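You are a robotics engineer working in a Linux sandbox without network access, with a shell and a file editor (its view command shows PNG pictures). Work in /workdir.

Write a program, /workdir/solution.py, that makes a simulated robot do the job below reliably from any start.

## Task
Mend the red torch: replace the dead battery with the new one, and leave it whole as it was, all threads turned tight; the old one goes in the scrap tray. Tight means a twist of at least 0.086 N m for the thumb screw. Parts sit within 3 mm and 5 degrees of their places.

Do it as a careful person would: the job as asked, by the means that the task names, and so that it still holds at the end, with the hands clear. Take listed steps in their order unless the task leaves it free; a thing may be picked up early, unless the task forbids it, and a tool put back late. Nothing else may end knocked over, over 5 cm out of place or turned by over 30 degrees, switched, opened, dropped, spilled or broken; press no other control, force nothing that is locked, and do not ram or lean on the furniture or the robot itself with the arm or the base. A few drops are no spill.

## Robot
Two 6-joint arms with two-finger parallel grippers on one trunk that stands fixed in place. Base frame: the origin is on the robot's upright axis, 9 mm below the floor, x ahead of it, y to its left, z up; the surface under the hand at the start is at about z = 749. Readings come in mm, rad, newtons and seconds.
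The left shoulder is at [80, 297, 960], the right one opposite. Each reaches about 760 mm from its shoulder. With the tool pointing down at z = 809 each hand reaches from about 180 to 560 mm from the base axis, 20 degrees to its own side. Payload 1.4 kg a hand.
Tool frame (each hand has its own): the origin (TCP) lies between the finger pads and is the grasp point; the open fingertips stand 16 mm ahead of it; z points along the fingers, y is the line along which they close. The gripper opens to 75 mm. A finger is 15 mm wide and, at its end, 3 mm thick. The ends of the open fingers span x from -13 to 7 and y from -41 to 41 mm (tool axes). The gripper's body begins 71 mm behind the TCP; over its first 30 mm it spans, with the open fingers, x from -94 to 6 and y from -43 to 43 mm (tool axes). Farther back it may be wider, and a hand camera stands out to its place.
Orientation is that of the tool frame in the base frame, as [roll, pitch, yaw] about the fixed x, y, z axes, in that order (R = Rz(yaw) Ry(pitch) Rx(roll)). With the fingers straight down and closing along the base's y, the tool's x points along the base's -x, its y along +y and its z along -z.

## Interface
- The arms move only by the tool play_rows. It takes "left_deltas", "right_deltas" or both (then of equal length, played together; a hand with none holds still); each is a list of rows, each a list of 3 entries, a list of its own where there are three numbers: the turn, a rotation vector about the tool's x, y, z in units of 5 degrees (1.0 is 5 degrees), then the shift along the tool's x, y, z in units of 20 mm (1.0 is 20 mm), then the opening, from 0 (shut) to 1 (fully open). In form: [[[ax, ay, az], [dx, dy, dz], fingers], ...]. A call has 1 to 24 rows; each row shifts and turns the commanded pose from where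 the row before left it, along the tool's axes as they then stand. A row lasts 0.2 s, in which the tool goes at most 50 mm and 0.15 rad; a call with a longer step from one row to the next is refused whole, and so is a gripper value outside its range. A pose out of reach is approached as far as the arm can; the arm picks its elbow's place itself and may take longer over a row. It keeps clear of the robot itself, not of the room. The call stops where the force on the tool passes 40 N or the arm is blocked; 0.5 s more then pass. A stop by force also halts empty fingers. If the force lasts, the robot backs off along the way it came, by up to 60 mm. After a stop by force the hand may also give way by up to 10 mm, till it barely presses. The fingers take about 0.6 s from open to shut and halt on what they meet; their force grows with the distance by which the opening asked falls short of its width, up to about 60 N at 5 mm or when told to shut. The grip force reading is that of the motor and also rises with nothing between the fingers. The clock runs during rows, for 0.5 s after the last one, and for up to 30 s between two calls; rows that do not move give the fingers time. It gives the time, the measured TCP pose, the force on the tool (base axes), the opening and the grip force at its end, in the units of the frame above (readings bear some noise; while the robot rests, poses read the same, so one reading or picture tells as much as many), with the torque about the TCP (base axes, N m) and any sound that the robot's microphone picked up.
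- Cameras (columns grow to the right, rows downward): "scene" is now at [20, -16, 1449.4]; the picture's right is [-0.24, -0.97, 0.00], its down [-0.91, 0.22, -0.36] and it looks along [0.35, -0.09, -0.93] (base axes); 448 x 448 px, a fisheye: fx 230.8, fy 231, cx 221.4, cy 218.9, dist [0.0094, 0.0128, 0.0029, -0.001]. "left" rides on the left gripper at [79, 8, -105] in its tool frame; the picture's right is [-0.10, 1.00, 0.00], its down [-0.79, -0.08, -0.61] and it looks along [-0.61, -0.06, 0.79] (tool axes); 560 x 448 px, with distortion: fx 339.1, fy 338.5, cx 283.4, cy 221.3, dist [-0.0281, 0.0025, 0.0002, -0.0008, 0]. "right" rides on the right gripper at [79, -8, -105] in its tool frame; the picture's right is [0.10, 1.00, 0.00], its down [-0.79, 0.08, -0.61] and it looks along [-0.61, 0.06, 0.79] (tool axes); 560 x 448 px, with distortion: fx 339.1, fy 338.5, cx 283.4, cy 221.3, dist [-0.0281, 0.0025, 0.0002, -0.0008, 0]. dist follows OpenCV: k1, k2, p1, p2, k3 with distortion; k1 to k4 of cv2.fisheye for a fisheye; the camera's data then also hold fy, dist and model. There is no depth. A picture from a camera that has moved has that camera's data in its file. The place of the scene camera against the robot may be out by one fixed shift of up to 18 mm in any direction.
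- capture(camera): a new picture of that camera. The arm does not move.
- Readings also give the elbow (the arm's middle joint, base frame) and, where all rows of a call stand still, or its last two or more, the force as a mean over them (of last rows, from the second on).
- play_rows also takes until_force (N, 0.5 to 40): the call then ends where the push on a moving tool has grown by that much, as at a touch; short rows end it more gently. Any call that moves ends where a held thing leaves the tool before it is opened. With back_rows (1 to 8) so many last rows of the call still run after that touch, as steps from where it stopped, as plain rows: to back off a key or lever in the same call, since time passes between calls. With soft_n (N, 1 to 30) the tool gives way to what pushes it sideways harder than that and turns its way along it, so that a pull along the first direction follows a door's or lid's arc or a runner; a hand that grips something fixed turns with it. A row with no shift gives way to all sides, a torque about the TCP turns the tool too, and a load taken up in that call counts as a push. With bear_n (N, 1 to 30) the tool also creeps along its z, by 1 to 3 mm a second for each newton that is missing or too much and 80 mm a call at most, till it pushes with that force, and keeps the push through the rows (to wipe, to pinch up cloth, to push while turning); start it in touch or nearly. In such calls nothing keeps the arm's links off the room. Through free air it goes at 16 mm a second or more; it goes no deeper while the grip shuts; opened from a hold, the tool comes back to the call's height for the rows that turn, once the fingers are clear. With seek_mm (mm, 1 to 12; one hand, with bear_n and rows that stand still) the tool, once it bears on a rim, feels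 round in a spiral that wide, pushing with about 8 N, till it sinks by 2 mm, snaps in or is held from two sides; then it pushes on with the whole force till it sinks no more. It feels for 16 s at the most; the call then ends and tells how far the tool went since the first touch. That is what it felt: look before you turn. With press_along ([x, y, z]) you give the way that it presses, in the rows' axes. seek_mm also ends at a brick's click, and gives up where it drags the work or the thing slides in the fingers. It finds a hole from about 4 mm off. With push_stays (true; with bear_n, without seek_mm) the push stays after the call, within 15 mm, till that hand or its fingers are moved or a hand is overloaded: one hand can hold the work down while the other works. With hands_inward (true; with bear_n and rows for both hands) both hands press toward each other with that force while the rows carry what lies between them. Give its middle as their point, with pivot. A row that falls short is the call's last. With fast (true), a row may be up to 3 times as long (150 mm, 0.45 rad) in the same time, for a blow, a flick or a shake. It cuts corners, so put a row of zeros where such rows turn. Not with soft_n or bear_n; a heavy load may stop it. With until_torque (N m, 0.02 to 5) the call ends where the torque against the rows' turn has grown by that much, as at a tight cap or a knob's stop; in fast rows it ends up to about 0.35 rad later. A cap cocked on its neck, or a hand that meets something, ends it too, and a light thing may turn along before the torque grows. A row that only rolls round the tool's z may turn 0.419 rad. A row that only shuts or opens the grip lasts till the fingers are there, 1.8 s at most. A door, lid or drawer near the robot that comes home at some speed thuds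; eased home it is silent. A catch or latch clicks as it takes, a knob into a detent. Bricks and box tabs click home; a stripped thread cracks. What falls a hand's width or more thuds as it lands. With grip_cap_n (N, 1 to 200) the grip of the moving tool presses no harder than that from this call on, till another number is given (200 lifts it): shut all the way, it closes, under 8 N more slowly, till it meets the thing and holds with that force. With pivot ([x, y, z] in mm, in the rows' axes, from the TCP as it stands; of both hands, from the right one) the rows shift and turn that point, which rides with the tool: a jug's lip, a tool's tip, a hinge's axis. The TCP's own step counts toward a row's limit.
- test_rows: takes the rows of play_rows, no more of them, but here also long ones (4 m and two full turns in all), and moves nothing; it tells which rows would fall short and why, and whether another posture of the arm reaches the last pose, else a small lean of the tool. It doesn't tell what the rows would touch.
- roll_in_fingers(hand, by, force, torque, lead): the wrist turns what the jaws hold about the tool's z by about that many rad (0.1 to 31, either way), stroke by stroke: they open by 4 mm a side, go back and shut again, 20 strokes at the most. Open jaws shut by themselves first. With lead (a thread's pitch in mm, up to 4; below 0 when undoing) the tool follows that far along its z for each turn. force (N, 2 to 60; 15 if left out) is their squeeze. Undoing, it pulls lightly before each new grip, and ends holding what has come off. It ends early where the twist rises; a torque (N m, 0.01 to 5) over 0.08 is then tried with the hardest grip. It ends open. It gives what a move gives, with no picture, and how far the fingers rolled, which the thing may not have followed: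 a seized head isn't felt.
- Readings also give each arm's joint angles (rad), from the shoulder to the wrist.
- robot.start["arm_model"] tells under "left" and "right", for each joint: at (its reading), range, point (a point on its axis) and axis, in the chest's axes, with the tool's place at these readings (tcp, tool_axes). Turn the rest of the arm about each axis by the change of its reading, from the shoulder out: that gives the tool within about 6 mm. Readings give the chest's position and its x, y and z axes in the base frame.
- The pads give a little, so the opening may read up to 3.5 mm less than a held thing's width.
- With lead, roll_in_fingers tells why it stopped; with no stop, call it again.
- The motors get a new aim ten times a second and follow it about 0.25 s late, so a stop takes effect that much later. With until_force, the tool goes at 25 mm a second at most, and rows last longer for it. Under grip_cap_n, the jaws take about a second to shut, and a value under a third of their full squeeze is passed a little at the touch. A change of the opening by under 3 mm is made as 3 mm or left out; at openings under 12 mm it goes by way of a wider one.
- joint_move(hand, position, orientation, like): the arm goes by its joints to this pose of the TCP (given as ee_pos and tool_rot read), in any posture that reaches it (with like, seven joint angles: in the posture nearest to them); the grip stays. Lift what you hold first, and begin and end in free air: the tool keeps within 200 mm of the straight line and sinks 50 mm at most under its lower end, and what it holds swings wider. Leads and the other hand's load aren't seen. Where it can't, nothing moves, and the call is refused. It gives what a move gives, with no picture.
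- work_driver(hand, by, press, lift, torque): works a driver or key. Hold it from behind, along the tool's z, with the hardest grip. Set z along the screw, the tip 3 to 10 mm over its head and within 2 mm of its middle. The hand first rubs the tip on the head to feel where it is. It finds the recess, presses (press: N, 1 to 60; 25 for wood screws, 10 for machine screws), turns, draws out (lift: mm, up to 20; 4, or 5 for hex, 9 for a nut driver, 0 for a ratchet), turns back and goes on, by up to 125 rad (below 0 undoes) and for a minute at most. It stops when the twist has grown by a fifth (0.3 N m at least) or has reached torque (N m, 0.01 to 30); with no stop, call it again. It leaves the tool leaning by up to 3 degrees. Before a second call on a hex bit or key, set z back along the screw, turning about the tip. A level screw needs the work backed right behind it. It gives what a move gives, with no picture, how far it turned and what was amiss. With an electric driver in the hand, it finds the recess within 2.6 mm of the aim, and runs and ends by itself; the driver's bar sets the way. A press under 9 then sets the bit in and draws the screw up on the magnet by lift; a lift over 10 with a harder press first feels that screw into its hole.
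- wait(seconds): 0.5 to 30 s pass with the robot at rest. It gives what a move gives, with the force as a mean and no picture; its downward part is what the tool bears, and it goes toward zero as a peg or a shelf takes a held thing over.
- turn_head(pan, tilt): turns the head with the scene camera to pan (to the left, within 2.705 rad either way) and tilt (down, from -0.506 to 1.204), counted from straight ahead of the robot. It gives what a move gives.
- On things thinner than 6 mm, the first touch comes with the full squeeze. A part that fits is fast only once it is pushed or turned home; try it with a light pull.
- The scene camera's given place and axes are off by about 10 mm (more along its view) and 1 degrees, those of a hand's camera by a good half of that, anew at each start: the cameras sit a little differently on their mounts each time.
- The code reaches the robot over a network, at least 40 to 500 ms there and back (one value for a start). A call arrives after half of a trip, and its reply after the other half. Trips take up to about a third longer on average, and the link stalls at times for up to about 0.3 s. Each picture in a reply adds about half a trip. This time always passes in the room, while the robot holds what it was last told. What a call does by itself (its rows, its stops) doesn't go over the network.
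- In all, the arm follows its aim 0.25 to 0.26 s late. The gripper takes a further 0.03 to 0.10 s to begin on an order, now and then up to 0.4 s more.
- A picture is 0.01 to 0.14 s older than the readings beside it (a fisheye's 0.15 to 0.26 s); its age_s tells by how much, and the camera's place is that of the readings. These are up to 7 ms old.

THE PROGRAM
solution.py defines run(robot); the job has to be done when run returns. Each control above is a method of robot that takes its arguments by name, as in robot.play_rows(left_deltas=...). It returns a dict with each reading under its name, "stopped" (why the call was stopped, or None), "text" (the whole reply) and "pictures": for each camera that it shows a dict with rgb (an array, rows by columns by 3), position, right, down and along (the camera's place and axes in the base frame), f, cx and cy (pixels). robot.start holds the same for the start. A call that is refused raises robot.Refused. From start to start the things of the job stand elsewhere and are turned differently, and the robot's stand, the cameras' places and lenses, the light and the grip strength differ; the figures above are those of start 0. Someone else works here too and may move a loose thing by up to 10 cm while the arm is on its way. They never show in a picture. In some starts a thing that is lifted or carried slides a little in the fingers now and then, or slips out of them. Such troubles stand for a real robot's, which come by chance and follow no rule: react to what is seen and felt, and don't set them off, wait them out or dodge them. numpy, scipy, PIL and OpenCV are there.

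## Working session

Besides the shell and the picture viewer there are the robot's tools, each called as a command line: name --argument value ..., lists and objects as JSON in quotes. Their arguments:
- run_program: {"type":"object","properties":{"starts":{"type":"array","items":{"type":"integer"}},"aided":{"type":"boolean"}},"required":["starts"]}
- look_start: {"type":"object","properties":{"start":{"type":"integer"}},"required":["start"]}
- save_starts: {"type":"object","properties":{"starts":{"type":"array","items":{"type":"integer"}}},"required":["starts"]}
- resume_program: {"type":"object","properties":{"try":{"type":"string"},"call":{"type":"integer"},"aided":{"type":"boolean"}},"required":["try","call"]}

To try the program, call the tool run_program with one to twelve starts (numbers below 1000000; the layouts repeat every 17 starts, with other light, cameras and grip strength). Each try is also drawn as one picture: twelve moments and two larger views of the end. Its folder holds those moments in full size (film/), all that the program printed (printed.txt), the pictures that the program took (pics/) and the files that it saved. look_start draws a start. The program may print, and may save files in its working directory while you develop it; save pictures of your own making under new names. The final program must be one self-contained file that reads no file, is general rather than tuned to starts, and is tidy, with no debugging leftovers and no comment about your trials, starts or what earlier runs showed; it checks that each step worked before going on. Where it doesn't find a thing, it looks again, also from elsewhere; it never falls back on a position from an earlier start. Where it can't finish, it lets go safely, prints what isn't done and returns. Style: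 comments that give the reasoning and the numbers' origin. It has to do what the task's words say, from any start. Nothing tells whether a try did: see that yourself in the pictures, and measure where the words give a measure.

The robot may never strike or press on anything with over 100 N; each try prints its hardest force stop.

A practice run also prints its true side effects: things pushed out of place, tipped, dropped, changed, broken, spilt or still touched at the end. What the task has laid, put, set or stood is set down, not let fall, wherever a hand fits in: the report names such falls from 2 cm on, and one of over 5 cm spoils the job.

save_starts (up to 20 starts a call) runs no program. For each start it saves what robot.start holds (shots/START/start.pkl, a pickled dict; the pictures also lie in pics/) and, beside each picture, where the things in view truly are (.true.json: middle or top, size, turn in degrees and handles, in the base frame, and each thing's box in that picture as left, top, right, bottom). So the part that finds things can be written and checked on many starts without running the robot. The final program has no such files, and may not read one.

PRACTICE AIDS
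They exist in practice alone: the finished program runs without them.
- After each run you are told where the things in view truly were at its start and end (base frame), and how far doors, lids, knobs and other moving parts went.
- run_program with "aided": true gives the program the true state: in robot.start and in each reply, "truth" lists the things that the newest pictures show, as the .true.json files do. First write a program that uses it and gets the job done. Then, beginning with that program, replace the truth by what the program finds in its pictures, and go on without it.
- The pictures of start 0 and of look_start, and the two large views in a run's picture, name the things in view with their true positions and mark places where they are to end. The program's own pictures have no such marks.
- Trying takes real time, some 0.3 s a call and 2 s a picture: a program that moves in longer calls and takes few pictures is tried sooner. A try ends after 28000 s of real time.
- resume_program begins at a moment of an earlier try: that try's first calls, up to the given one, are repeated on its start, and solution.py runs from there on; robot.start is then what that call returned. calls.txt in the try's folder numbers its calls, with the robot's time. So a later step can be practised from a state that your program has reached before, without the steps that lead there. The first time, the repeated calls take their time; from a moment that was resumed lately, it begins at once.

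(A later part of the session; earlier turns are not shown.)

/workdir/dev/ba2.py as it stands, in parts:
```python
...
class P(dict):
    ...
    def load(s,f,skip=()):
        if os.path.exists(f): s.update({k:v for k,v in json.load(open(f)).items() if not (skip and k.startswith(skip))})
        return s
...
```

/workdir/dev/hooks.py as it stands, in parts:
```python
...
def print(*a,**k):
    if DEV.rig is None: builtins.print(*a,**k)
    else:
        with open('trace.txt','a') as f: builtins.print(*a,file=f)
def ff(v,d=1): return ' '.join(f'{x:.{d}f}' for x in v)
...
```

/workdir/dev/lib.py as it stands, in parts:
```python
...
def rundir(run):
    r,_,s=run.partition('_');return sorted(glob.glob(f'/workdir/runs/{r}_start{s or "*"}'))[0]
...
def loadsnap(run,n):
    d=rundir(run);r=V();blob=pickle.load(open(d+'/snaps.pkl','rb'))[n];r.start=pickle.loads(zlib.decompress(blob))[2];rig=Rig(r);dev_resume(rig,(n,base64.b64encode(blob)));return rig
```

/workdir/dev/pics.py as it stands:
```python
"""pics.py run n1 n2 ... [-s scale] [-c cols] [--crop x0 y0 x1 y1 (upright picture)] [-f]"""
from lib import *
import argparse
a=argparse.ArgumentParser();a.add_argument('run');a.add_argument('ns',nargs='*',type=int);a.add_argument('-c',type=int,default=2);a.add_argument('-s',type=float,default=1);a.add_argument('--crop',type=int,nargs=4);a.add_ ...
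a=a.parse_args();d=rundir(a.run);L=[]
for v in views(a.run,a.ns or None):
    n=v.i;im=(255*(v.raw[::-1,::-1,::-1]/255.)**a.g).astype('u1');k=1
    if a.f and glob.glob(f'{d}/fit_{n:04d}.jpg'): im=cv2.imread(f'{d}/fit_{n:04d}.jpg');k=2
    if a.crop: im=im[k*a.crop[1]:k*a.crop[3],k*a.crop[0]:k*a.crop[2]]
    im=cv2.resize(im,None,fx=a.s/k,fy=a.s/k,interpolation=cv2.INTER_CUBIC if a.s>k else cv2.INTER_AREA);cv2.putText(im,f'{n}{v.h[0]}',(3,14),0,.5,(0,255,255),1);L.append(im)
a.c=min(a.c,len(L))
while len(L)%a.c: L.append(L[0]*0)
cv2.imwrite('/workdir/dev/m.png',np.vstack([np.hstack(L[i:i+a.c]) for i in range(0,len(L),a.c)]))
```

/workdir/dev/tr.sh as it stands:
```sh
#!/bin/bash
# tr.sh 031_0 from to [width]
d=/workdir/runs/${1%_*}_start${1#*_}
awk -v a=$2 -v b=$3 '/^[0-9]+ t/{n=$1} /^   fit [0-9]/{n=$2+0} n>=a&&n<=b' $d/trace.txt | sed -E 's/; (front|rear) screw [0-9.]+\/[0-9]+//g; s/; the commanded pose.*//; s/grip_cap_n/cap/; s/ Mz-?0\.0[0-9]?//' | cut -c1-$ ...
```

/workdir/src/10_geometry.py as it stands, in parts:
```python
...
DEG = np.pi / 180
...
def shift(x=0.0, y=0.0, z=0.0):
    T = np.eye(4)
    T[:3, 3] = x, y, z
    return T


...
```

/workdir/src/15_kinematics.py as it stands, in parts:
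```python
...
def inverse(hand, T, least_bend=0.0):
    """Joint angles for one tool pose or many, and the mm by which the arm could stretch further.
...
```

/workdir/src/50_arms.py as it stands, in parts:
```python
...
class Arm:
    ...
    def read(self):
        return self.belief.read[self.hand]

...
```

```bash
cd /workdir && dev/tr.sh 059_10 262 282 200 | grep -v "^   fit"; echo; dev/tr.sh 059_12 332 346 200
```

```text
262 t465 L2  tip[-193.5 25.5 -1.2] r[-29.8 1.8 -0.2] push[-0.0 0.4 -1.9] o21.1 g51 
263 t466 L1  tip[-193.1 25.2 -0.3] r[-29.9 1.7 -0.1] push[-0.0 -0.0 -0.3] o21.1 g51 
264 t467 L2  tip[-194.1 25.0 -0.5] r[-29.8 1.9 -0.4] push[0.0 0.2 -0.3] o35.0 g0 
265 t469 L2  tip[-194.7 25.6 45.4] r[-29.8 2.0 -0.1] push[-0.2 -0.1 -0.1] o35.0 g0 
== SNAP 266 6 battery's keeper off (438 s)
   > plan dead battery ('right', (180, 0, 0), (0, 0), 29, '198 -126 0')
267 t475 L24  tip[-477.8 -34.9 199.2] r[81.0 11.6 3.4] push[0.4 -0.3 1.6] o75.1 g0 
268 t478 L7  tip[-515.7 -75.9 223.5] r[109.6 15.1 0.1] push[0.2 -0.2 0.9] o75.1 g0 
269 t482 R16  tip[-35.9 -0.6 86.5] r[-179.7 0.0 0.6] push[-0.0 0.7 0.1] o74.5 g0 
271 t484 R2  tip[-34.7 -0.6 59.5] r[-179.6 0.0 0.3] push[-0.0 0.2 0.1] o74.5 g0 
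273 t486 R1  tip[-33.3 -0.3 58.8] r[-180.0 -0.2 0.2] push[-0.2 0.0 0.4] o74.5 g0 
274 t487 R2  tip[-32.4 -1.3 40.4] r[-179.8 -0.0 0.1] push[-0.0 -0.3 0.8] o74.5 g0 
275 t488 R1  tip[-33.6 -0.3 41.6] r[-179.8 -0.0 0.1] push[-0.0 -0.0 0.2] o74.5 g0 
276 t489 R1  tip[-33.5 -0.1 41.7] r[-179.8 -0.0 0.1] push[-0.0 -0.0 0.1] o74.5 g0 
277 t490 R1  tip[-33.7 0.1 41.1] r[-179.8 -0.0 0.1] push[-0.0 -0.1 0.3] o74.5 g0 
278 t492 R2 cap=50 tip[-33.8 0.5 41.2] r[-179.8 0.0 -0.1] push[0.0 -0.1 0.3] o43.5 g51 
   > hold 15 19.8 -10.8 62.4 9.9 154.1 85.4
279 t497 L24  tip[-203.0 -17.8 158.5] r[18.0 8.5 44.7] push[8.2 -2.6 21.0] o0.0 g34 
Trying to put the dead battery in the scrap tray: the left arm is out of reach.
   > at play < drive < follow < travel < held_down < __enter__ < unseat_battery < fetch < scrap
== SNAP 279 trouble (455 s)
280 t498 R1  tip[-33.7 0.6 41.2] r[-179.8 0.1 -0.1] push[-0.0 0.0 -0.0] o43.5 g50 
281 t499 R2  tip[-33.5 1.2 40.5] r[-179.8 0.1 -0.1] push[-0.0 -0.1 0.3] o57.5 g0 
282 t501 R2  tip[-33.0 1.4 85.9] r[-179.6 -0.1 -0.2] push[-0.1 -0.1 -0.1] o57.5 g0 

332 t457 L2  tip[203.7 85.0 33.4] r[-1.7 56.1 -0.5] push[-0.8 -0.2 0.1] o74.9 g0 
   fit: not in view cradle
   fit: not in view cradle
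   fit 333l 0.71 z2.2 new battery 0.71/164 [0.7 -2.4 0.3 0.0 0.1 0.1]
334 t458 L1  tip[205.8 86.3 36.1] r[-1.8 56.4 -0.3] push[-0.4 -0.1 -0.1] o74.9 g0 
335 t459 L2  tip[207.7 86.7 19.4] r[-1.8 56.4 -0.4] push[0.5 0.1 0.0] o74.9 g0 
336 t459 L1  tip[209.8 88.3 24.6] r[-1.8 56.6 -0.3] push[3.6 0.4 -1.4] o74.9 g0 
337 t460 L1  tip[208.9 85.8 21.1] r[-1.9 56.3 -0.6] push[2.8 0.5 -0.8] o74.9 g0 
338 t461 L1  tip[208.8 88.2 24.8] r[-2.0 56.7 -0.3] push[2.4 0.3 -1.2] o74.9 g0 
339 t464 L2 cap=50 tip[212.3 89.9 34.4] r[-2.9 58.1 1.1] push[0.9 -0.2 -1.6] o0.0 g38 
340 t465 L2  tip[209.6 89.6 28.8] r[-2.1 57.4 0.4] push[0.6 -0.2 -1.0] o74.9 g0 
Trying to fit the new battery: the jaws didn't get hold of the new battery.
   > at take_hold < fetch < bring_in < fit_battery
== SNAP 340 trouble (471 s)
341 t466 L2  tip[209.6 89.6 28.8] r[-2.1 57.4 0.4] push[0.6 -0.2 -1.0] o74.9 g0 
342 t468 L3  tip[213.6 91.5 87.7] r[-3.0 58.5 1.6] push[0.9 -0.1 -0.8] o74.9 g0 
   > slid 0.98
   > plan new battery ('left', (180, 48, 24), (30, 10), 6, '20 -130 -90') ('left', (0, 0, 0), '', 29, '-32 1 -0')
343 t469 L3  tip[208.9 89.9 72.8] r[-13.3 53.0 14.6] push[5.5 1.1 -2.4] o74.9 g0 
   fit: not in view cradle
   fit: not in view cradle
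   fit 344l 0.13 NO z2.9 new battery 0.13/164 [-2.5 2.9 0.1 0.0 -0.0 0.6]
   spot new battery 1.00 [245 95 -1 179 l0]
   fit 344l 0.85 z1.5 new battery 0.85/204 [-0.3 0.1 -1.1 -0.0 0.2 -0.0]
Trying to fit the new battery: no hand can take the new battery from where it is to where it has to go.
   > at plan < plan < reach_for < fetch < bring_in < fit_battery
== SNAP 344 trouble (475 s)
345 t472 L2  tip[209.0 90.1 74.6] r[-13.4 53.1 14.7] push[5.2 1.1 -2.4] o74.9 g0 
346 t473 L2  tip[192.3 84.5 120.3] r[-10.8 50.1 11.5] push[0.5 0.1 -1.1] o74.9 g0 
   > slid 0.98
Trying to fit the new battery: no hand can take the new battery from where it is to where it has to go.
   > at plan < plan < reach_for < fetch < bring_in < fit_battery
== SNAP 346 trouble (477 s)
   > slid 0.98
Trying to fit the new battery: no hand can take the new battery from where it is to where it has to go.
   > at plan < plan < reach_for < fetch < bring_in < fit_battery
== SNAP 346 trouble (478 s)
dev_trouble:2345 < attempt:2254 < work:2260 < main:2357 < run:2353
== SNAP 346 end (478 s)
```

```bash
cd /workdir && dev/tr.sh 059_5 393 433 150 | grep -v "body 0.[6-9]"; grep "> plan" runs/059_start3/trace.txt | head -6
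```

```text
   fit 393l 0.36 NO z4.0 cradle 0.00/12 [-1.3 2.2 -0.0 0.2 0.2 -0.0]; block 0.00/0; body 0.40/108
   fit 393l 0.76 z1.2 cover 0.76/307 [-0.6 -0.0 0.2 -0.1 0.8 -0.1]
394 t539 L2  tip[2.0 -0.1 64.3] r[-0.0 1.1 0.1] push[-0.1 -0.0 -0.1] o55.6 g26 
395 t540 L1  tip[1.2 0.0 64.9] r[0.1 1.0 -0.0] push[0.0 0.0 -0.5] o55.6 g26 
   fit 396l 0.75 z0.3 cover 0.75/323 [0.0 -0.0 -0.1 0.0 0.1 -0.0]
397 t541 L1  tip[1.3 1.3 62.4] r[0.2 1.3 -0.2] push[-0.0 0.1 -0.3] o55.6 g27 
398 t542 L1  tip[-1.3 0.8 61.6] r[0.2 1.1 -0.3] push[-0.1 0.1 0.4] o55.6 g26 
399 t543 L1  tip[-0.4 0.6 62.4] r[-0.2 1.0 -0.1] push[0.1 -0.1 -0.2] o55.6 g26 
400 t543 L1  tip[1.9 1.5 63.3] r[0.0 1.3 -0.1] push[-0.0 0.0 -0.8] o55.6 g26 
   > hover 0.9 0.9 17.6 0.0 -0.2 0.1
401 t545 L4  tip[-0.1 0.6 50.7] r[0.1 1.1 -0.3] push[-0.0 0.1 0.7] o55.6 g27 
   > down 4.97
402 t546 L3  tip[-2.2 1.1 49.7] r[0.0 0.8 -0.2] push[0.3 0.0 -2.0] o55.6 g27 
403 t547 L3  tip[-1.9 0.9 48.7] r[-0.1 0.8 -0.3] push[0.2 0.1 -4.5] o55.6 g27 
404 t548 L1  tip[-2.2 1.2 49.5] r[-0.1 0.9 -0.3] push[0.0 -0.0 -0.2] o55.6 g26 
405 t549 L2  tip[-2.6 1.0 49.1] r[-0.0 0.7 -0.3] push[0.1 0.0 -0.0] o69.7 g0 
406 t550 L2  tip[-1.7 1.3 91.5] r[-0.0 0.6 -0.3] push[0.1 0.0 1.2] o69.7 g0 
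   fit 407l 0.85 z3.7 cradle 0.95/118 [0.0 -0.5 0.5 -0.1 0.0 0.1]; block 0.00/0; body 0.52/23; cover 0.87/343; clip 0.74/106
   fit 407l 0.94 z4.9 cover 0.94/347 [-3.9 -0.2 4.0 -2.9 -0.0 0.1]
   > off seat cover True -3.3 -0.4 3.7 -2.6 -0.0 0.3
Trying to put the cover back: the cover isn't on its seat.
   > at lay_in
== SNAP 407 trouble (537 s)
408 t552 L2  tip[-0.7 1.3 91.3] r[-0.2 0.7 -0.2] push[-0.0 -0.0 0.6] o74.8 g0 
409 t553 L3  tip[-2.4 0.8 139.9] r[-0.1 0.7 -0.2] push[-0.1 -0.1 1.0] o74.8 g0 
   > slid -0.17
   > plan cover ('left', (0, 0, 0), (0, 0), 39, '-0 0 -0')
410 t555 L2  tip[-3.9 -0.9 117.2] r[0.0 -0.0 -3.8] push[-0.0 0.1 -0.3] o74.8 g0 
412 t556 L2  tip[-3.9 1.4 88.8] r[-0.3 0.1 -3.8] push[-0.0 -0.0 0.1] o74.8 g0 
414 t558 L4  tip[-3.4 1.5 46.4] r[-0.4 0.1 -3.8] push[-0.0 0.0 1.2] o74.8 g0 
415 t558 L1  tip[-4.2 1.1 48.4] r[-0.1 -0.0 -3.8] push[0.1 0.1 0.2] o74.8 g0 
416 t560 L2 cap=30 tip[-5.1 1.3 49.5] r[-0.1 -0.1 -3.9] push[0.1 0.1 -0.5] o55.6 g27 
417 t562 L3  tip[-5.2 2.0 101.3] r[-0.1 0.1 -3.8] push[-0.1 -0.1 -0.5] o55.6 g27 
418 t563 L4  tip[-1.8 0.8 81.9] r[-0.6 -0.3 -1.1] push[0.1 0.0 -0.7] o55.6 g28 
   fit 419l 0.44 NO z3.3 cradle 0.00/1 [-0.7 1.9 0.1 0.2 0.1 0.0]; block 0.00/0; body 0.45/119
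   fit 419l 0.78 z1.6 cover 0.78/322 [-0.8 -0.1 0.6 -0.3 0.8 0.1]
420 t564 L2  tip[-0.9 1.5 63.4] r[-0.6 0.7 -0.9] push[-0.1 -0.0 -0.2] o55.6 g27 
   fit 421l 0.73 z1.0 cover 0.73/302 [0.2 -0.0 -0.2 0.0 -0.4 0.1]
422 t566 L1  tip[-2.4 1.7 60.5] r[-0.6 -0.0 -0.9] push[0.1 0.1 0.3] o55.6 g27 
423 t566 L1  tip[-1.0 2.6 61.9] r[-0.3 0.3 -0.7] push[-0.0 0.1 -0.4] o55.6 g27 
424 t567 L1  tip[-1.7 1.9 61.6] r[-0.4 -0.0 -0.5] push[0.2 -0.1 -0.3] o55.6 g26 
   > hover -0.3 0.4 16.4 0.2 0.2 -0.1
425 t569 L4  tip[-0.9 2.1 57.4] r[-0.4 0.4 -0.6] push[0.0 0.1 -3.2] o55.6 g27 
   > down 12.18
426 t574 L24  tip[-1.2 0.9 50.9] r[-0.0 0.3 -0.8] push[-0.1 0.2 0.7] o55.6 g27 
427 t575 L1  tip[-1.7 1.4 50.5] r[-0.0 0.2 -0.7] push[-0.0 0.1 -0.2] o55.6 g27 
   > rubbed 5.28
428 t576 L2  tip[-1.6 0.3 46.3] r[-0.0 0.2 -0.9] push[-0.0 0.3 -0.6] o55.6 g27 
429 t577 L3  tip[-1.4 0.3 44.7] r[-0.1 0.3 -0.7] push[-0.1 0.1 -2.7] o55.6 g26 
430 t578 L1  tip[-1.2 -0.0 45.7] r[-0.0 0.2 -0.9] push[0.0 0.2 -0.4] o55.6 g27 
431 t579 L2  tip[-0.2 0.5 44.9] r[0.0 0.5 -0.8] push[-0.1 0.1 0.1] o69.7 g0 
432 t580 L2  tip[2.1 1.9 88.2] r[0.0 0.7 -0.6] push[-0.1 -0.1 0.7] o69.7 g0 
   fit 433l 0.96 z0.3 cover 0.96/318 [-0.3 0.1 -0.0 0.0 -0.1 0.1]
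   > off seat cover True 0.3 -1.1 0.3 -0.7 -0.1 0.3
== SNAP 433 11 cover back (572 s)
attempt:2250 < work:2260 < main:2357 < run:2353
== SNAP 433 end (572 s)
   > plan dead battery ('left', (0, 0, 0), (0, 0), 35, '40 -130 0') ('right', (0, 0, 0), '', 31, '197 -126 180')
   > plan new battery ('left', (0, 24, 0), (0, 0), 17, '20 -150 0') ('left', (0, 0, 0), '', 35, '-34 0 0')
   > plan cover ('left', (0, 0, 0), (0, 0), 29, '-40 -150 0')
   > plan lamp ('left', (0, 0, 0), (0, 0), 25, '-200 10 0')
   > plan keeper ('left', (0, 0, 0), (0, 0), 38, '-200 -70 0')
   > plan dead battery ('left', (0, 28, 0), (0, 0), 30, '197 -126 -0')
```

```bash
cd /workdir && dev/tr.sh 059_12 322 332 200; cd dev; python3 pics.py 059_12 331 333 344 -f; ls ../runs/059_start12/film | tail -4
```

```text
   fit 322r 0.79 z3.3 tray 0.79/155 [-1.5 4.7 0.2 0.1 0.2 1.1]
323 t441 R2  tip[195.2 -124.2 31.2] r[1.2 0.9 -0.3] push[0.0 0.2 -0.1] o43.7 g46 
324 t442 R2  tip[197.1 -124.5 24.5] r[0.9 1.2 0.2] push[-0.4 -0.2 -1.7] o43.7 g46 
325 t443 R1  tip[197.9 -124.0 25.2] r[0.9 1.5 0.8] push[-0.5 -0.8 0.4] o43.7 g46 
326 t445 R2  tip[197.8 -124.2 24.7] r[0.8 1.5 0.7] push[-0.4 -0.7 0.4] o57.8 g0 
327 t446 R2  tip[196.3 -120.1 71.3] r[1.0 1.8 1.2] push[-0.0 -0.2 -0.2] o57.8 g0 
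   fit: not in view cradle
   fit: not in view cradle
   fit 328r 0.95 z0.9 dead battery 0.95/173 [-0.2 0.9 -0.3 -0.4 -1.1 0.5]
== SNAP 328 7 dead battery in the scrap tray (460 s)
   > plan new battery ('left', (180, 56, 24), (30, 0), 4, '40 -150 -120') ('left', (0, 0, 0), '', 3, '-32 1 -0')
329 t450 R18  tip[219.6 -455.0 223.5] r[20.0 15.4 0.2] push[-0.3 -0.3 0.9] o74.9 g0 
330 t455 L22  tip[207.3 85.0 59.3] r[-1.9 56.1 0.2] push[-0.9 -0.1 1.0] o74.9 g0 
   fit: not in view cradle
   fit: not in view cradle
   fit 331l 0.81 z2.5 new battery 0.81/190 [-1.0 2.9 -1.1 0.4 0.3 -0.4]
332 t457 L2  tip[203.7 85.0 33.4] r[-1.7 56.1 -0.5] push[-0.8 -0.2 0.1] o74.9 g0 
   fit: not in view cradle
   fit: not in view cradle
08_256s.png
09_317s.png
10_392s.png
11_473s.png
```

View /workdir/dev/m.png

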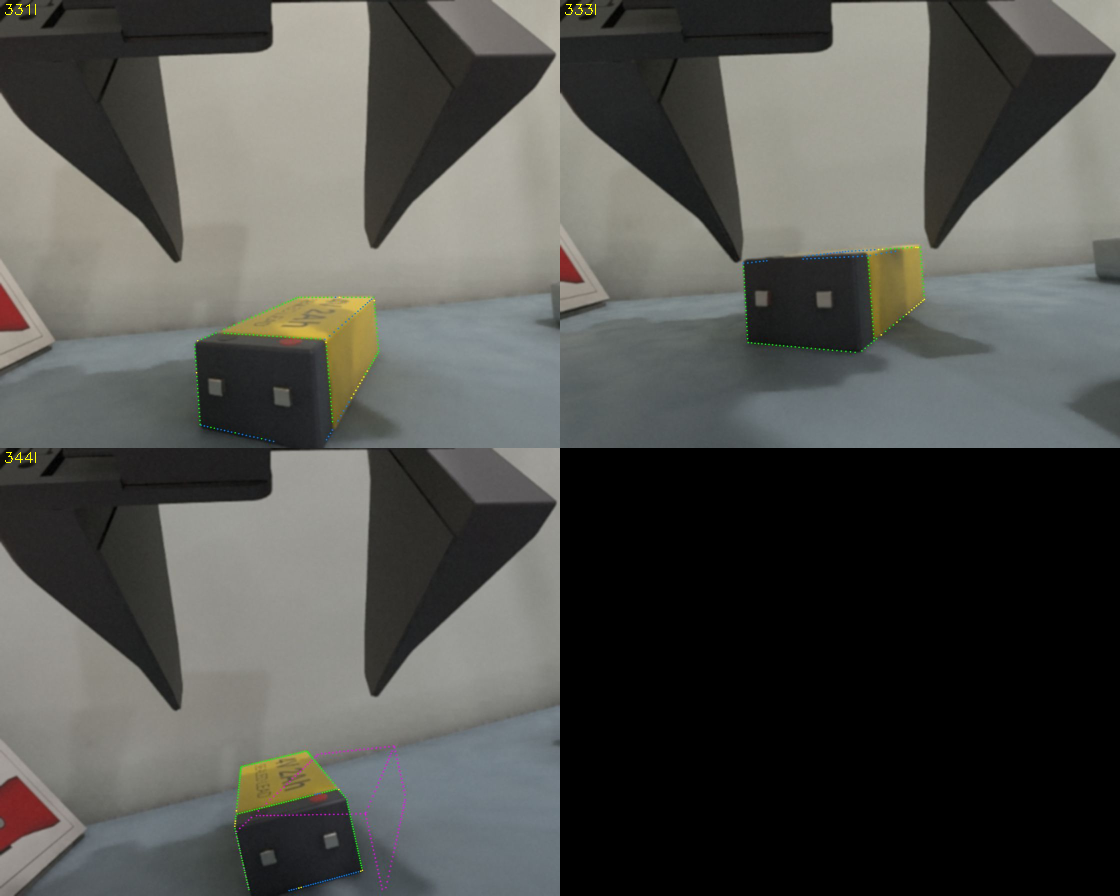

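View /workdir/runs/059_start12/film.png

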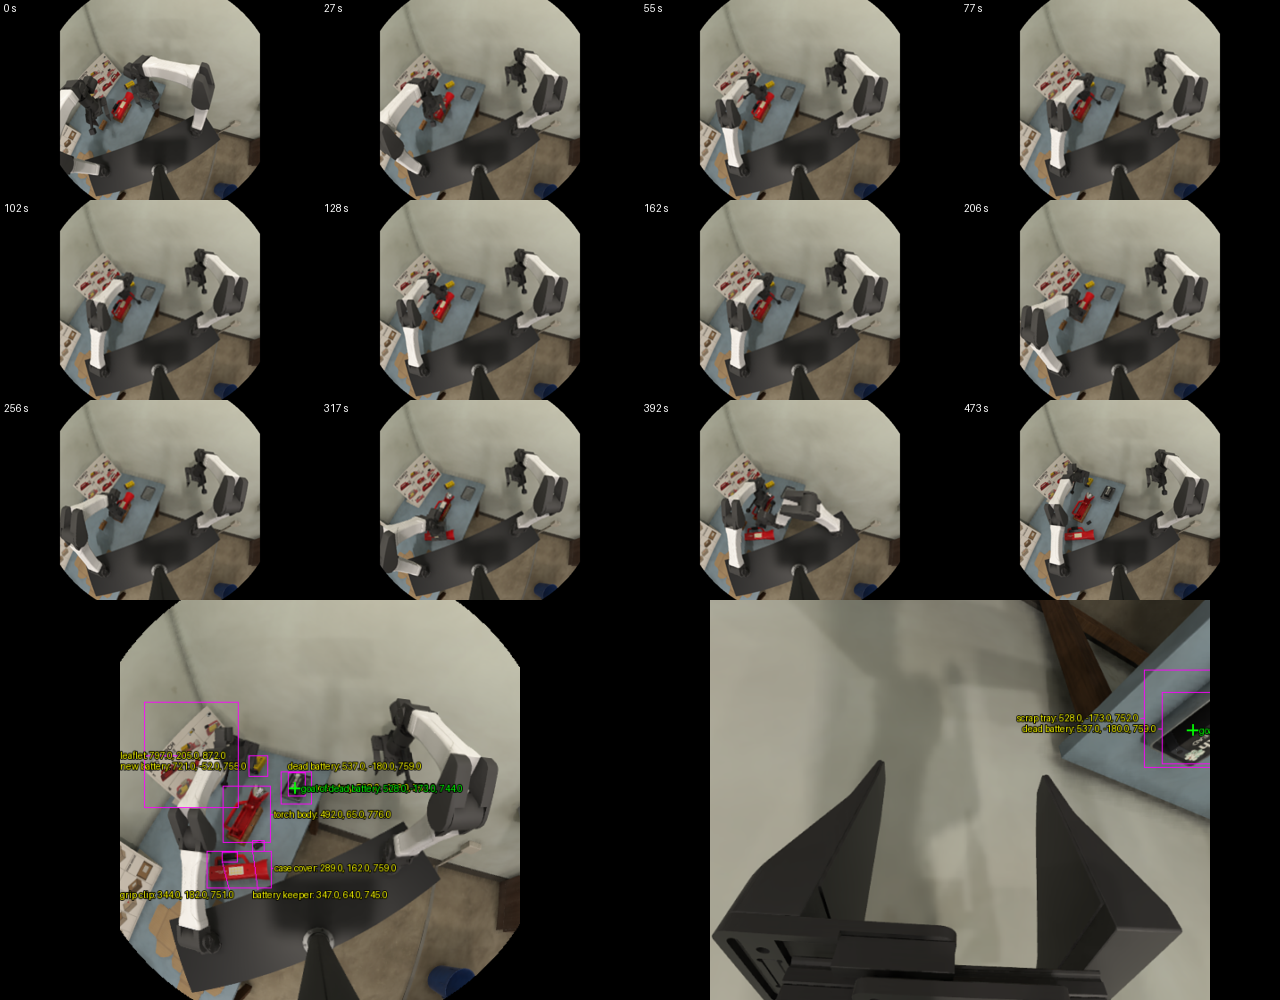

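```bash
cd /workdir && cat src/15_kinematics.py && cat > /tmp/t2.py <<'EOF'
exec(open('/workdir/dev/lib.py').read())
def show(run,a,b,h='left'):
    for n,k,o in pickle.load(open(rundir(run)+'/log.pkl','rb')):
        if n=='play_rows' and a<=o['n']<=b:
            c,lag,pose=o['arms'][h];q=inverse(h,c)
            T=shift(*o[h+'_ee_pos']);T[:3,:3]=Rotation.from_euler('xyz',o[h+'_tool_rot']).as_matrix()
            print(o['n'],'cmd',ff(q[0]),round(float(q[1]),1),'| read',ff(inverse(h,T)[0]),'| raw',ff(np.array(o[h+'_joint angles'])/DEG),'| lag',ff(lag))
            if 'reach' in o['text']: print(o['text'][:400])
show('059_12',330,343);show('059_10',268,279)
print(loadsnap('059_12',340).belief.value['left offsets'])
EOF
python3 /tmp/t2.py
```

```text
# ---------------------------------------------------------------------------------------------
# Arm kinematics. Link lengths and joint ranges are those of robot.start["arm_model"].
# ---------------------------------------------------------------------------------------------

SIDE = {"left": 1, "right": -1}
WRIST = np.array([-44.0, 0.0, -166.33])  # where the last two axes meet, in the tool frame
UPPER_ARM, FOREARM, FOREARM_BEND = 264.0, np.hypot(245, 60), np.arctan2(60, 245) / DEG
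JOINT_LOW = np.array([-148, -88, FOREARM_BEND + 3, -88, 2, -118])
JOINT_HIGH = np.array([173, 118, 150, 88, 178, 118])  # the elbow stops before the hand meets the shoulder
STIFFNESS = np.array([80, 80, 80, 10, 10, 10]) * DEG  # N m per degree, measured under known loads
FRICTION = np.array([0.1, 0.27, 0.15, 0.12, 0.16, 0.17])  # degrees by which a joint stops short
FULL_OPENING = 75.0
TIP = 16.0  # the fingertips stand this far ahead of the TCP


def shoulder(hand):
    return np.array([60.0, 300.0 * SIDE[hand], 960.0])


def pointing(yaw, pitch=0.0, roll=0.0):
    """The tool pointing down, its camera looking toward 'yaw', the fingers swung that way by 'pitch'."""
    return turn("z", yaw) @ turn("y", -pitch) @ turn("x", roll) @ turn("y", 180)


def forward(hand, q):
    """The tool pose at joint angles q, and a point on each joint's axis and its direction."""
    s = SIDE[hand]
    chain = ((shoulder(hand), "z", -s, 0), ((20, 0, 0), "y", 1, 0), ((0, 0, UPPER_ARM), "y", 1, 90),
             ((245, 0, 60), "y", 1, 90), ((0, 0, -74), "x", s, 90), ((0, 0, 0), "z", s, 0))
    T, points, axes = np.eye(4), [], []
    for (link, axis, sign, zero), angle in zip(chain, q):
        T = T @ shift(*link) @ turn(axis, sign * (angle - zero))
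        points.append(T[:3, 3])
        axes.append(sign * T[:3, "xyz".index(axis)])
    return T @ shift(*WRIST) @ turn("y", 180), np.array(points), np.array(axes)


def inverse(hand, T, least_bend=0.0):
    """Joint angles for one tool pose or many, and the mm by which the arm could stretch further.
    Where that is below 0, the angles bring the wrist as near as it gets."""
    s, R = SIDE[hand], T[..., :3, :3]
    x, y, z = np.moveaxis(R @ WRIST + T[..., :3, 3] - shoulder(hand), -1, 0)
    azimuth = np.arctan2(y, x)
    cos, sin = np.cos(azimuth)[..., None], np.sin(azimuth)[..., None]
    ahead, aside = cos * R[..., 0, :] + sin * R[..., 1, :], cos * R[..., 1, :] - sin * R[..., 0, :]
    pitch = np.arctan2(-ahead[..., 2], -R[..., 2, 2])
    swing, roll = np.arcsin(np.clip(aside[..., 2], -1, 1)), np.arctan2(-aside[..., 0], aside[..., 1])
    out, up = np.hypot(x, y) - 20 + 74 * np.sin(pitch), z + 74 * np.cos(pitch)
    c = (out ** 2 + up ** 2 - UPPER_ARM ** 2 - FOREARM ** 2) / (2 * UPPER_ARM * FOREARM)
    bend = np.arccos(np.clip(c, -1, np.cos(least_bend * DEG)))
    q1 = (np.arctan2(out, up) - np.arctan2(FOREARM * np.sin(bend), UPPER_ARM + FOREARM * np.cos(bend))) / DEG
    q2 = bend / DEG + FOREARM_BEND
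    q = [-s * azimuth / DEG, q1, q2, pitch / DEG + 180 - q1 - q2, 90 + s * swing / DEG, s * roll / DEG]
    return np.stack(q, -1), (UPPER_ARM + FOREARM) * np.cos(least_bend * DEG / 2) - np.hypot(out, up)


def jacobian(hand, q):
    """The TCP's shift and turn for one degree of each joint."""
    T, points, axes = forward(hand, q)
    return np.c_[np.cross(axes, T[:3, 3] - points) * DEG, axes].T


def torques(hand, q, point):
    """The joints' torques in N m for each newton that acts on a point of the tool."""
    T, points, axes = forward(hand, q)
    return np.cross(axes, apply(T, point) - points) / 1000
330 cmd 24.0 83.1 22.6 20.4 70.0 -15.9 1.5 | read 24.0 83.9 20.9 21.0 70.4 -15.6 | raw 24.0 83.9 0.0 20.9 21.0 70.4 -15.6 | lag -0.1 -0.0 -0.3 0.4 0.0 -0.0
332 cmd 23.8 83.7 27.1 15.2 69.4 -15.7 3.5 | read 23.8 83.3 28.1 14.8 69.7 -15.6 | raw 23.8 83.2 0.0 28.3 14.7 69.7 -15.6 | lag 0.0 0.4 -0.8 0.5 0.1 0.0
334 cmd 23.6 86.3 22.1 17.8 69.3 -15.8 1.4 | read 23.7 85.5 23.1 17.2 69.7 -15.6 | raw 23.7 85.4 0.0 23.4 17.0 69.7 -15.6 | lag -0.0 0.0 -0.1 0.1 0.1 0.0
335 cmd 23.6 88.6 21.2 16.3 69.3 -15.9 1.1 | read 23.7 89.2 19.6 17.1 69.6 -15.6 | raw 23.7 89.6 0.0 18.5 17.7 69.7 -15.6 | lag -0.0 -0.2 0.2 -0.1 0.1 0.0
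336 cmd 23.6 87.7 22.2 16.0 69.3 -15.9 1.4 | read 23.6 90.2 16.5 18.9 69.6 -15.6 | raw 23.6 90.3 0.0 16.2 19.1 69.6 -15.6 | lag -0.0 0.2 -0.5 0.2 0.1 0.1
337 cmd 23.8 86.9 22.7 15.2 69.3 -15.9 1.6 | read 23.7 90.2 17.1 18.7 69.4 -15.7 | raw 23.7 89.8 0.0 17.8 18.4 69.4 -15.8 | lag -0.0 0.9 -1.0 1.0 0.1 0.1
338 cmd 23.6 86.8 22.8 15.2 69.7 -15.8 1.6 | read 23.6 89.1 18.7 17.7 69.4 -15.7 | raw 23.6 89.7 0.0 17.6 18.3 69.4 -15.7 | lag -0.0 1.0 -1.0 1.0 0.0 0.1
339 cmd 23.6 86.8 22.8 15.2 69.7 -15.8 1.6 | read 23.6 87.5 20.9 15.5 69.8 -15.6 | raw 23.6 87.3 0.0 21.2 15.3 69.7 -15.6 | lag -0.0 1.0 -1.0 1.0 -0.0 0.1
340 cmd 23.6 86.8 22.8 15.2 69.7 -15.8 1.6 | read 23.6 87.7 21.2 15.8 69.8 -15.5 | raw 23.6 87.6 0.0 21.3 15.7 69.8 -15.4 | lag -0.0 1.0 -1.0 1.0 -0.0 0.1
341 cmd 23.6 86.8 22.8 15.2 69.7 -15.8 1.6 | read 23.6 87.7 21.2 15.8 69.8 -15.5 | raw 23.6 87.6 0.0 21.3 15.7 69.8 -15.4 | lag -0.0 1.0 -1.0 1.0 -0.0 0.1
342 cmd 23.6 81.5 20.8 21.1 69.8 -15.7 1.0 | read 23.6 82.8 18.6 22.0 70.0 -15.5 | raw 23.5 83.5 0.0 17.2 22.8 69.9 -15.6 | lag -0.0 1.0 -1.0 1.0 -0.0 0.1
343 cmd 26.0 78.8 27.7 19.2 77.4 -21.8 3.8 | read 25.8 82.9 19.2 24.3 77.4 -21.7 | raw 25.8 82.6 0.0 19.9 23.8 77.4 -21.6 | lag -0.0 1.0 -1.0 1.0 0.0 0.1
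268 cmd -23.7 -3.9 108.2 63.2 91.2 -0.1 165.5 | read -23.6 -3.2 107.8 62.9 91.1 -0.2 | raw -23.7 -3.2 0.0 107.8 62.9 91.0 -0.3 | lag -0.0 0.2 -0.4 0.2 -0.1 -0.0
269 cmd -23.7 -3.9 108.2 63.2 91.2 -0.1 165.5 | read -23.6 -3.2 107.8 62.9 91.1 -0.2 | raw -23.7 -3.2 0.0 107.8 62.9 91.0 -0.3 | lag -0.0 0.3 -0.3 0.1 -0.0 -0.0
271 cmd -23.7 -3.9 108.2 63.2 91.2 -0.1 165.5 | read -23.6 -3.2 107.8 62.9 91.1 -0.2 | raw -23.7 -3.2 0.0 107.8 62.9 91.0 -0.3 | lag -0.0 0.3 -0.3 0.1 -0.0 -0.0
273 cmd -23.7 -3.9 108.2 63.2 91.2 -0.1 165.5 | read -23.6 -3.2 107.8 62.9 91.1 -0.2 | raw -23.7 -3.2 0.0 107.8 62.9 91.0 -0.3 | lag -0.0 0.3 -0.3 0.1 -0.0 -0.0
274 cmd -23.7 -3.9 108.2 63.2 91.2 -0.1 165.5 | read -23.6 -3.2 107.8 62.9 91.1 -0.2 | raw -23.7 -3.2 0.0 107.8 62.9 91.0 -0.3 | lag -0.0 0.3 -0.3 0.1 -0.0 -0.0
275 cmd -23.7 -3.9 108.2 63.2 91.2 -0.1 165.5 | read -23.6 -3.2 107.8 62.9 91.1 -0.2 | raw -23.7 -3.2 0.0 107.8 62.9 91.0 -0.3 | lag -0.0 0.3 -0.3 0.1 -0.0 -0.0
276 cmd -23.7 -3.9 108.2 63.2 91.2 -0.1 165.5 | read -23.6 -3.2 107.8 62.9 91.1 -0.2 | raw -23.7 -3.2 0.0 107.8 62.9 91.0 -0.3 | lag -0.0 0.3 -0.3 0.1 -0.0 -0.0
277 cmd -23.7 -3.9 108.2 63.2 91.2 -0.1 165.5 | read -23.6 -3.2 107.8 62.9 91.1 -0.2 | raw -23.7 -3.2 0.0 107.8 62.9 91.0 -0.3 | lag -0.0 0.3 -0.3 0.1 -0.0 -0.0
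278 cmd -23.7 -3.9 108.2 63.2 91.2 -0.1 165.5 | read -23.6 -3.2 107.8 62.9 91.1 -0.2 | raw -23.7 -3.2 0.0 107.8 62.9 91.0 -0.3 | lag -0.0 0.3 -0.3 0.1 -0.0 -0.0
279 cmd 69.0 47.4 81.0 21.5 142.3 -40.4 86.3 | read 48.0 17.6 112.4 27.5 130.1 -25.6 | raw 48.0 17.6 0.0 112.5 27.5 130.2 -25.5 | lag -0.0 0.3 -0.3 0.1 -0.0 -0.0
clock: 496.6
left_ee_pos: [392.4, 113.1, 909.9]
left_tool_rot: [2.36, 0.087, 1.967]
left_wrist_force: [2.2, -2.8, 0.1]
left_moment: [-0.06, 0.14, 0.01]
left_opening: 0.0
left_grip_force: 33.6
left_joint angles: [0.838, 0.307, 0.0, 1.963, 0.48, 2.272, -0.445]
left_elbow: [127.1, 226.2, 1211.9]
left hand out of reach, approached as far as the arm can: row 18 (row 18: the arm would meet the other arm
[-0.49 -0.34  0.36 -0.83  0.2   2.04]
```

```bash
cd /workdir && for d in runs/0{49,5?}_start*; do [ -f $d/trace.txt ] && awk -v d=$d '/^[0-9]+ t/{n=$1} /spot (new|tray|cover|lamp|keeper|dead)/{printf "%s", (k++?"":d" ") n":"$0} END{if(k)print ""}' $d/trace.txt | sed 's/   spot//g; s/ l[0-9]*\]/]/g; s/runs.//; s/battery//g' | cut -c1-260; done
```

```text
049_start0 18: tray 0.88 [196 -123 -6 0]; 0.86 [196 -123 -6 -180]; 0.47 [303 -113 -9 90]21: new  0.97 [268 1 -1 -67]; 0.91 [265 1 1 -66]; 0.77 [262 13 -1 113]
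049_start4 18: tray 0.85 [197 -126 -1 180]; 0.84 [197 -126 -1 -0]; 0.39 [293 -147 -1 -89]20: new  0.98 [213 31 0 98]; 0.98 [213 30 1 98]; 0.59 [215 17 1 -82]292: dead  0.91 [75 -198 -0 -1]; 0.58 [57 -197 1 0]; 0.53 [57 -198 0 180]
049_start8 18: tray 0.79 [234 47 1 43]; 0.79 [234 47 0 -137]; 0.34 [170 139 -2 -3]21: new  0.00 [147 236 0 179]; 0.00 [148 237 -0 -4]; 0.00 [174 20 -1 120]24: new  0.99 [-2 131 -0 38]; 0.99 [-1 130 1 37]; 0.88 [-12 124 -0 -142]
054_start0 18: tray 0.88 [196 -123 -6 0]; 0.87 [196 -123 -6 -180]; 0.47 [305 -116 -12 90]21: new  0.92 [268 1 -1 -67]; 0.87 [264 1 2 -68]; 0.78 [262 12 -0 113]
054_start1 18: tray 0.96 [196 -122 -5 -180]; 0.90 [196 -124 -2 0]; 0.54 [305 -118 -5 90]21: new  1.00 [221 40 -1 -113]; 0.99 [222 40 -2 -113]; 0.68 [227 51 -2 67]
054_start10 18: tray 0.98 [199 -128 7 -180]; 0.98 [198 -126 -0 0]; 0.46 [304 -90 -3 -90]20: new  1.00 [230 174 -0 -61]; 0.96 [231 170 3 -62]; 0.64 [224 186 -1 118]
054_start3 18: tray 0.95 [197 -125 -3 180]; 0.93 [197 -125 -3 -0]; 0.56 [292 -149 -3 -90]21: new  0.99 [97 123 -1 -6]; 0.98 [97 123 -1 -6]; 0.57 [84 125 -1 174]
054_start5 17: tray 0.82 [210 -25 -3 -117]; 0.81 [207 -26 -0 64]; 0.45 [286 -68 2 64]19: new  0.99 [251 112 -3 179]; 0.99 [247 111 1 179]; 0.99 [249 111 -1 179]
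054_start6 18: tray 0.80 [197 -125 -2 -0]; 0.79 [197 -125 -2 180]; 0.32 [294 -148 -0 92]20: new  0.98 [161 149 -0 -16]; 0.92 [149 153 -1 164]; 0.44 [165 123 0 -106]294: dead  0.96 [27 -187 8 91]; 0.27 [36 -86 1 -178]; 0.25 [92 -148 0 -91]
054_start7 18: tray 0.89 [197 -122 -7 -179]; 0.88 [196 -122 -7 1]; 0.51 [306 -145 -7 -91]20: new  1.00 [221 -4 0 -36]; 1.00 [222 -4 0 -36]; 0.82 [211 4 -0 144]
054_start9 18: tray 1.00 [196 -122 -7 0]; 0.99 [196 -122 -7 -180]; 0.74 [305 -121 -8 90]20: new  0.92 [249 18 -0 131]; 0.79 [257 9 -0 -49]; 0.24 [279 17 2 41]
056_start8 270: new  0.52 [-48 -106 4 38]270: new  0.93 [-45 -110 7 38]
057_start8 272: new  0.46 [-87 -3 38 -125]272: new  0.96 [-32 9 36 1]289: new  1.01 [204 -149 2 90]307: new  0.97 [217 -135 21 7]328: new  1.02 [217 -154 -1 -1]348: new  0.97 [224 -120 23 2]
058_start10 17: tray 1.01 [199 -128 7 0]19: new  1.01 [230 175 -1 -61]
058_start11 18: tray 0.95 [195 -123 -5 0]21: new  0.99 [174 91 -1 111]
058_start12 18: tray 0.87 [198 -125 -1 -0]20: new  0.97 [220 78 -0 148]
058_start13 18: tray 0.91 [199 -125 -3 -0]20: new  0.94 [220 126 -0 45]
058_start2 18: tray 0.87 [200 -124 -4 0]20: new  1.00 [195 71 -1 39]
058_start3 18: tray 0.95 [197 -125 -2 -0]21: new  1.02 [97 123 -1 -5]
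058_start5 17: tray 0.83 [210 -25 -2 -117]19: new  0.96 [251 112 -3 179]
058_start6 18: tray 0.81 [197 -125 -2 -0]20: new  1.01 [161 149 -1 -16]
059_start10 19: tray 1.01 [198 -125 -0 0]21: new  1.00 [230 174 -0 -61]
059_start12 20: tray 0.85 [198 -125 -1 -0]22: new  0.97 [220 77 0 148]343: new  1.00 [245 95 -1 179]
059_start2 20: tray 0.86 [200 -123 -4 0]22: new  1.00 [195 72 -1 39]237: cover 0.32 [-111 -51 2 -20]237: cover 0.90 [-111 -47 25 -20]
059_start3 20: tray 0.99 [197 -125 -3 -0]23: new  1.02 [97 124 -0 -6]
059_start5 19: tray 0.81 [207 -27 -1 64]21: new  0.97 [250 112 -2 179]
059_start6 20: tray 0.84 [197 -125 -2 -0]22: new  1.00 [161 149 -1 -16]322: new  0.99 [-302 45 3 -29]
```

```bash
cd /workdir && dev/tr.sh 059_6 300 330 170 | grep -v "^   fit" | cut -c1-190; grep "> plan" runs/059_start6/trace.txt | cut -c1-200
```

```text
300 t509 L3  tip[-294.7 42.7 34.1] r[-30.0 55.7 -0.3] push[-1.2 0.7 1.6] o43.9 g45 
302 t513 L1  tip[-291.3 39.7 22.5] r[-28.1 56.8 -2.1] push[-1.1 0.9 1.2] o43.9 g45 
303 t514 L2  tip[-292.8 42.6 14.9] r[-29.4 56.2 -0.7] push[2.4 -0.8 -3.5] o43.9 g44 
304 t515 L1  tip[-292.9 42.2 15.4] r[-29.4 56.2 -0.8] push[0.3 -0.1 -0.4] o43.9 g44 
305 t517 L2  tip[-294.1 41.7 14.9] r[-29.8 56.0 -0.5] push[0.7 -0.3 -0.4] o57.8 g0 
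306 t518 L2  tip[-294.7 42.8 58.8] r[-30.4 55.8 -0.1] push[0.2 -0.1 0.0] o57.8 g0 
   > plan new battery ('left', (0, 0, 0), (0, 0), 10, '-31 -0 0')
308 t522 L11  tip[-301.1 47.1 63.7] r[-31.3 0.7 0.1] push[-0.1 -0.0 -0.5] o74.9 g0 
310 t524 L2  tip[-301.4 45.5 35.6] r[-31.4 0.3 -0.0] push[-0.1 0.1 -0.1] o74.9 g0 
312 t525 L2  tip[-301.3 46.3 20.3] r[-31.3 0.2 0.3] push[-0.2 0.0 -0.2] o74.9 g0 
313 t526 L1  tip[-301.1 47.8 20.0] r[-31.6 -0.3 -0.2] push[0.3 0.0 -0.4] o74.9 g0 
314 t527 L1  tip[-299.6 47.8 19.4] r[-31.6 -0.1 0.2] push[0.1 -0.2 0.5] o74.9 g0 
315 t530 L2 cap=50 tip[-300.0 47.5 19.9] r[-31.5 0.0 0.4] push[-0.1 -0.2 0.0] o43.7 g46 
316 t531 L1  tip[-299.7 51.2 42.8] r[-31.4 0.1 1.1] push[-0.2 -0.2 -1.5] o36.9 g0 
317 t532 L24  tip[-299.0 52.5 45.7] r[-31.3 -0.3 0.9] push[9.5 -46.5 167.0] o0.0 g37 {'stopped': 'stopped in row 1 (left hand): the held thing left the tool
Trying to fit the new battery: the left arm stopped in row 1 (left hand): the held thing left the tool
   > at play < drive < follow < travel < go < enter < bring_in < fit_battery
== SNAP 317 trouble (550 s)
318 t534 L2  tip[-298.8 52.7 46.0] r[-31.3 -0.4 0.9] push[0.2 -0.0 0.8] o8.0 g0 
319 t535 L2  tip[-299.9 51.9 95.1] r[-30.9 -0.9 1.0] push[0.2 -0.4 0.7] o8.0 g0 
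320 t540 L23  tip[-391.4 157.1 224.4] r[72.4 15.1 -0.1] push[-0.1 -0.0 -0.0] o74.7 g0 
321 t546 R24  tip[-263.4 -19.1 115.1] r[115.1 19.7 0.5] push[0.6 -0.3 0.3] o74.7 g0 
322 t547 R1  tip[-262.8 -20.0 112.9] r[115.1 19.4 0.6] push[0.8 -0.5 0.9] o74.7 g0 
   spot new battery 0.99 [-302 45 3 -29 l1]
    true new battery -301.2 47.9 16.0 yaw -29 tilt 0 1 31
    true torch body 2.1 13.9 37.0 yaw 0 tilt 0 2 73
   > slid 2.21
   > plan new battery ('left', (0, 0, 0), (0, 0), 10, '-31 -0 0')
324 t557 R24  tip[224.3 -406.2 228.5] r[21.8 15.2 -0.6] push[0.2 0.6 -1.6] o74.7 g0 
325 t558 R1  tip[224.5 -406.6 228.5] r[21.8 15.2 -0.6] push[0.2 0.6 -1.6] o74.7 g0 
326 t563 L23  tip[-304.8 48.1 61.8] r[-28.1 -0.2 -0.3] push[0.2 -0.1 1.1] o74.7 g0 
328 t565 L2  tip[-303.2 46.4 34.8] r[-29.0 -0.3 -0.3] push[0.1 -0.0 0.0] o74.7 g0 
330 t567 L2  tip[-304.2 47.5 19.5] r[-28.8 -0.2 -0.1] push[0.1 -0.1 0.5] o74.7 g0 
   > plan dead battery ('left', (0, 0, 0), (0, 0), 23, '-20 -150 0') ('right', (0, 0, 0), '', 35, '197 -126 -0')
   > plan new battery ('left', (0, 56, 0), (10, 0), 10, '-20 -130 0') ('left', (0, 0, 0), '', 26, '-34 0 -0')
   > plan cover ('left', (0, 4, 0), (0, 0), 7, '-60 -150 0')
   > plan lamp ('left', (0, 8, 0), (0, 0), 17, '-200 10 0')
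   > plan keeper ('left', (0, 0, 0), (0, 0), 30, '-220 -70 0')
   > plan dead battery ('right', (0, 0, 0), (0, 0), 10, '197 -126 -0')
   > plan new battery ('left', (0, 56, 0), (10, 0), 10, '-300 50 -30') ('left', (0, 0, 0), '', 11, '-31 -0 0')
   > plan new battery ('left', (0, 0, 0), (0, 0), 10, '-31 -0 0')
   > plan new battery ('left', (0, 0, 0), (0, 0), 10, '-31 -0 0')
   > plan keeper ('left', (0, 0, 0), (0, 0), 24, '-74 0 0')
   > plan lamp ('left', (0, 8, 0), (0, 0), 33, '2 0 -0')
   > plan cover ('left', (0, 4, 0), (0, 0), 45, '3 -0 -0')
```

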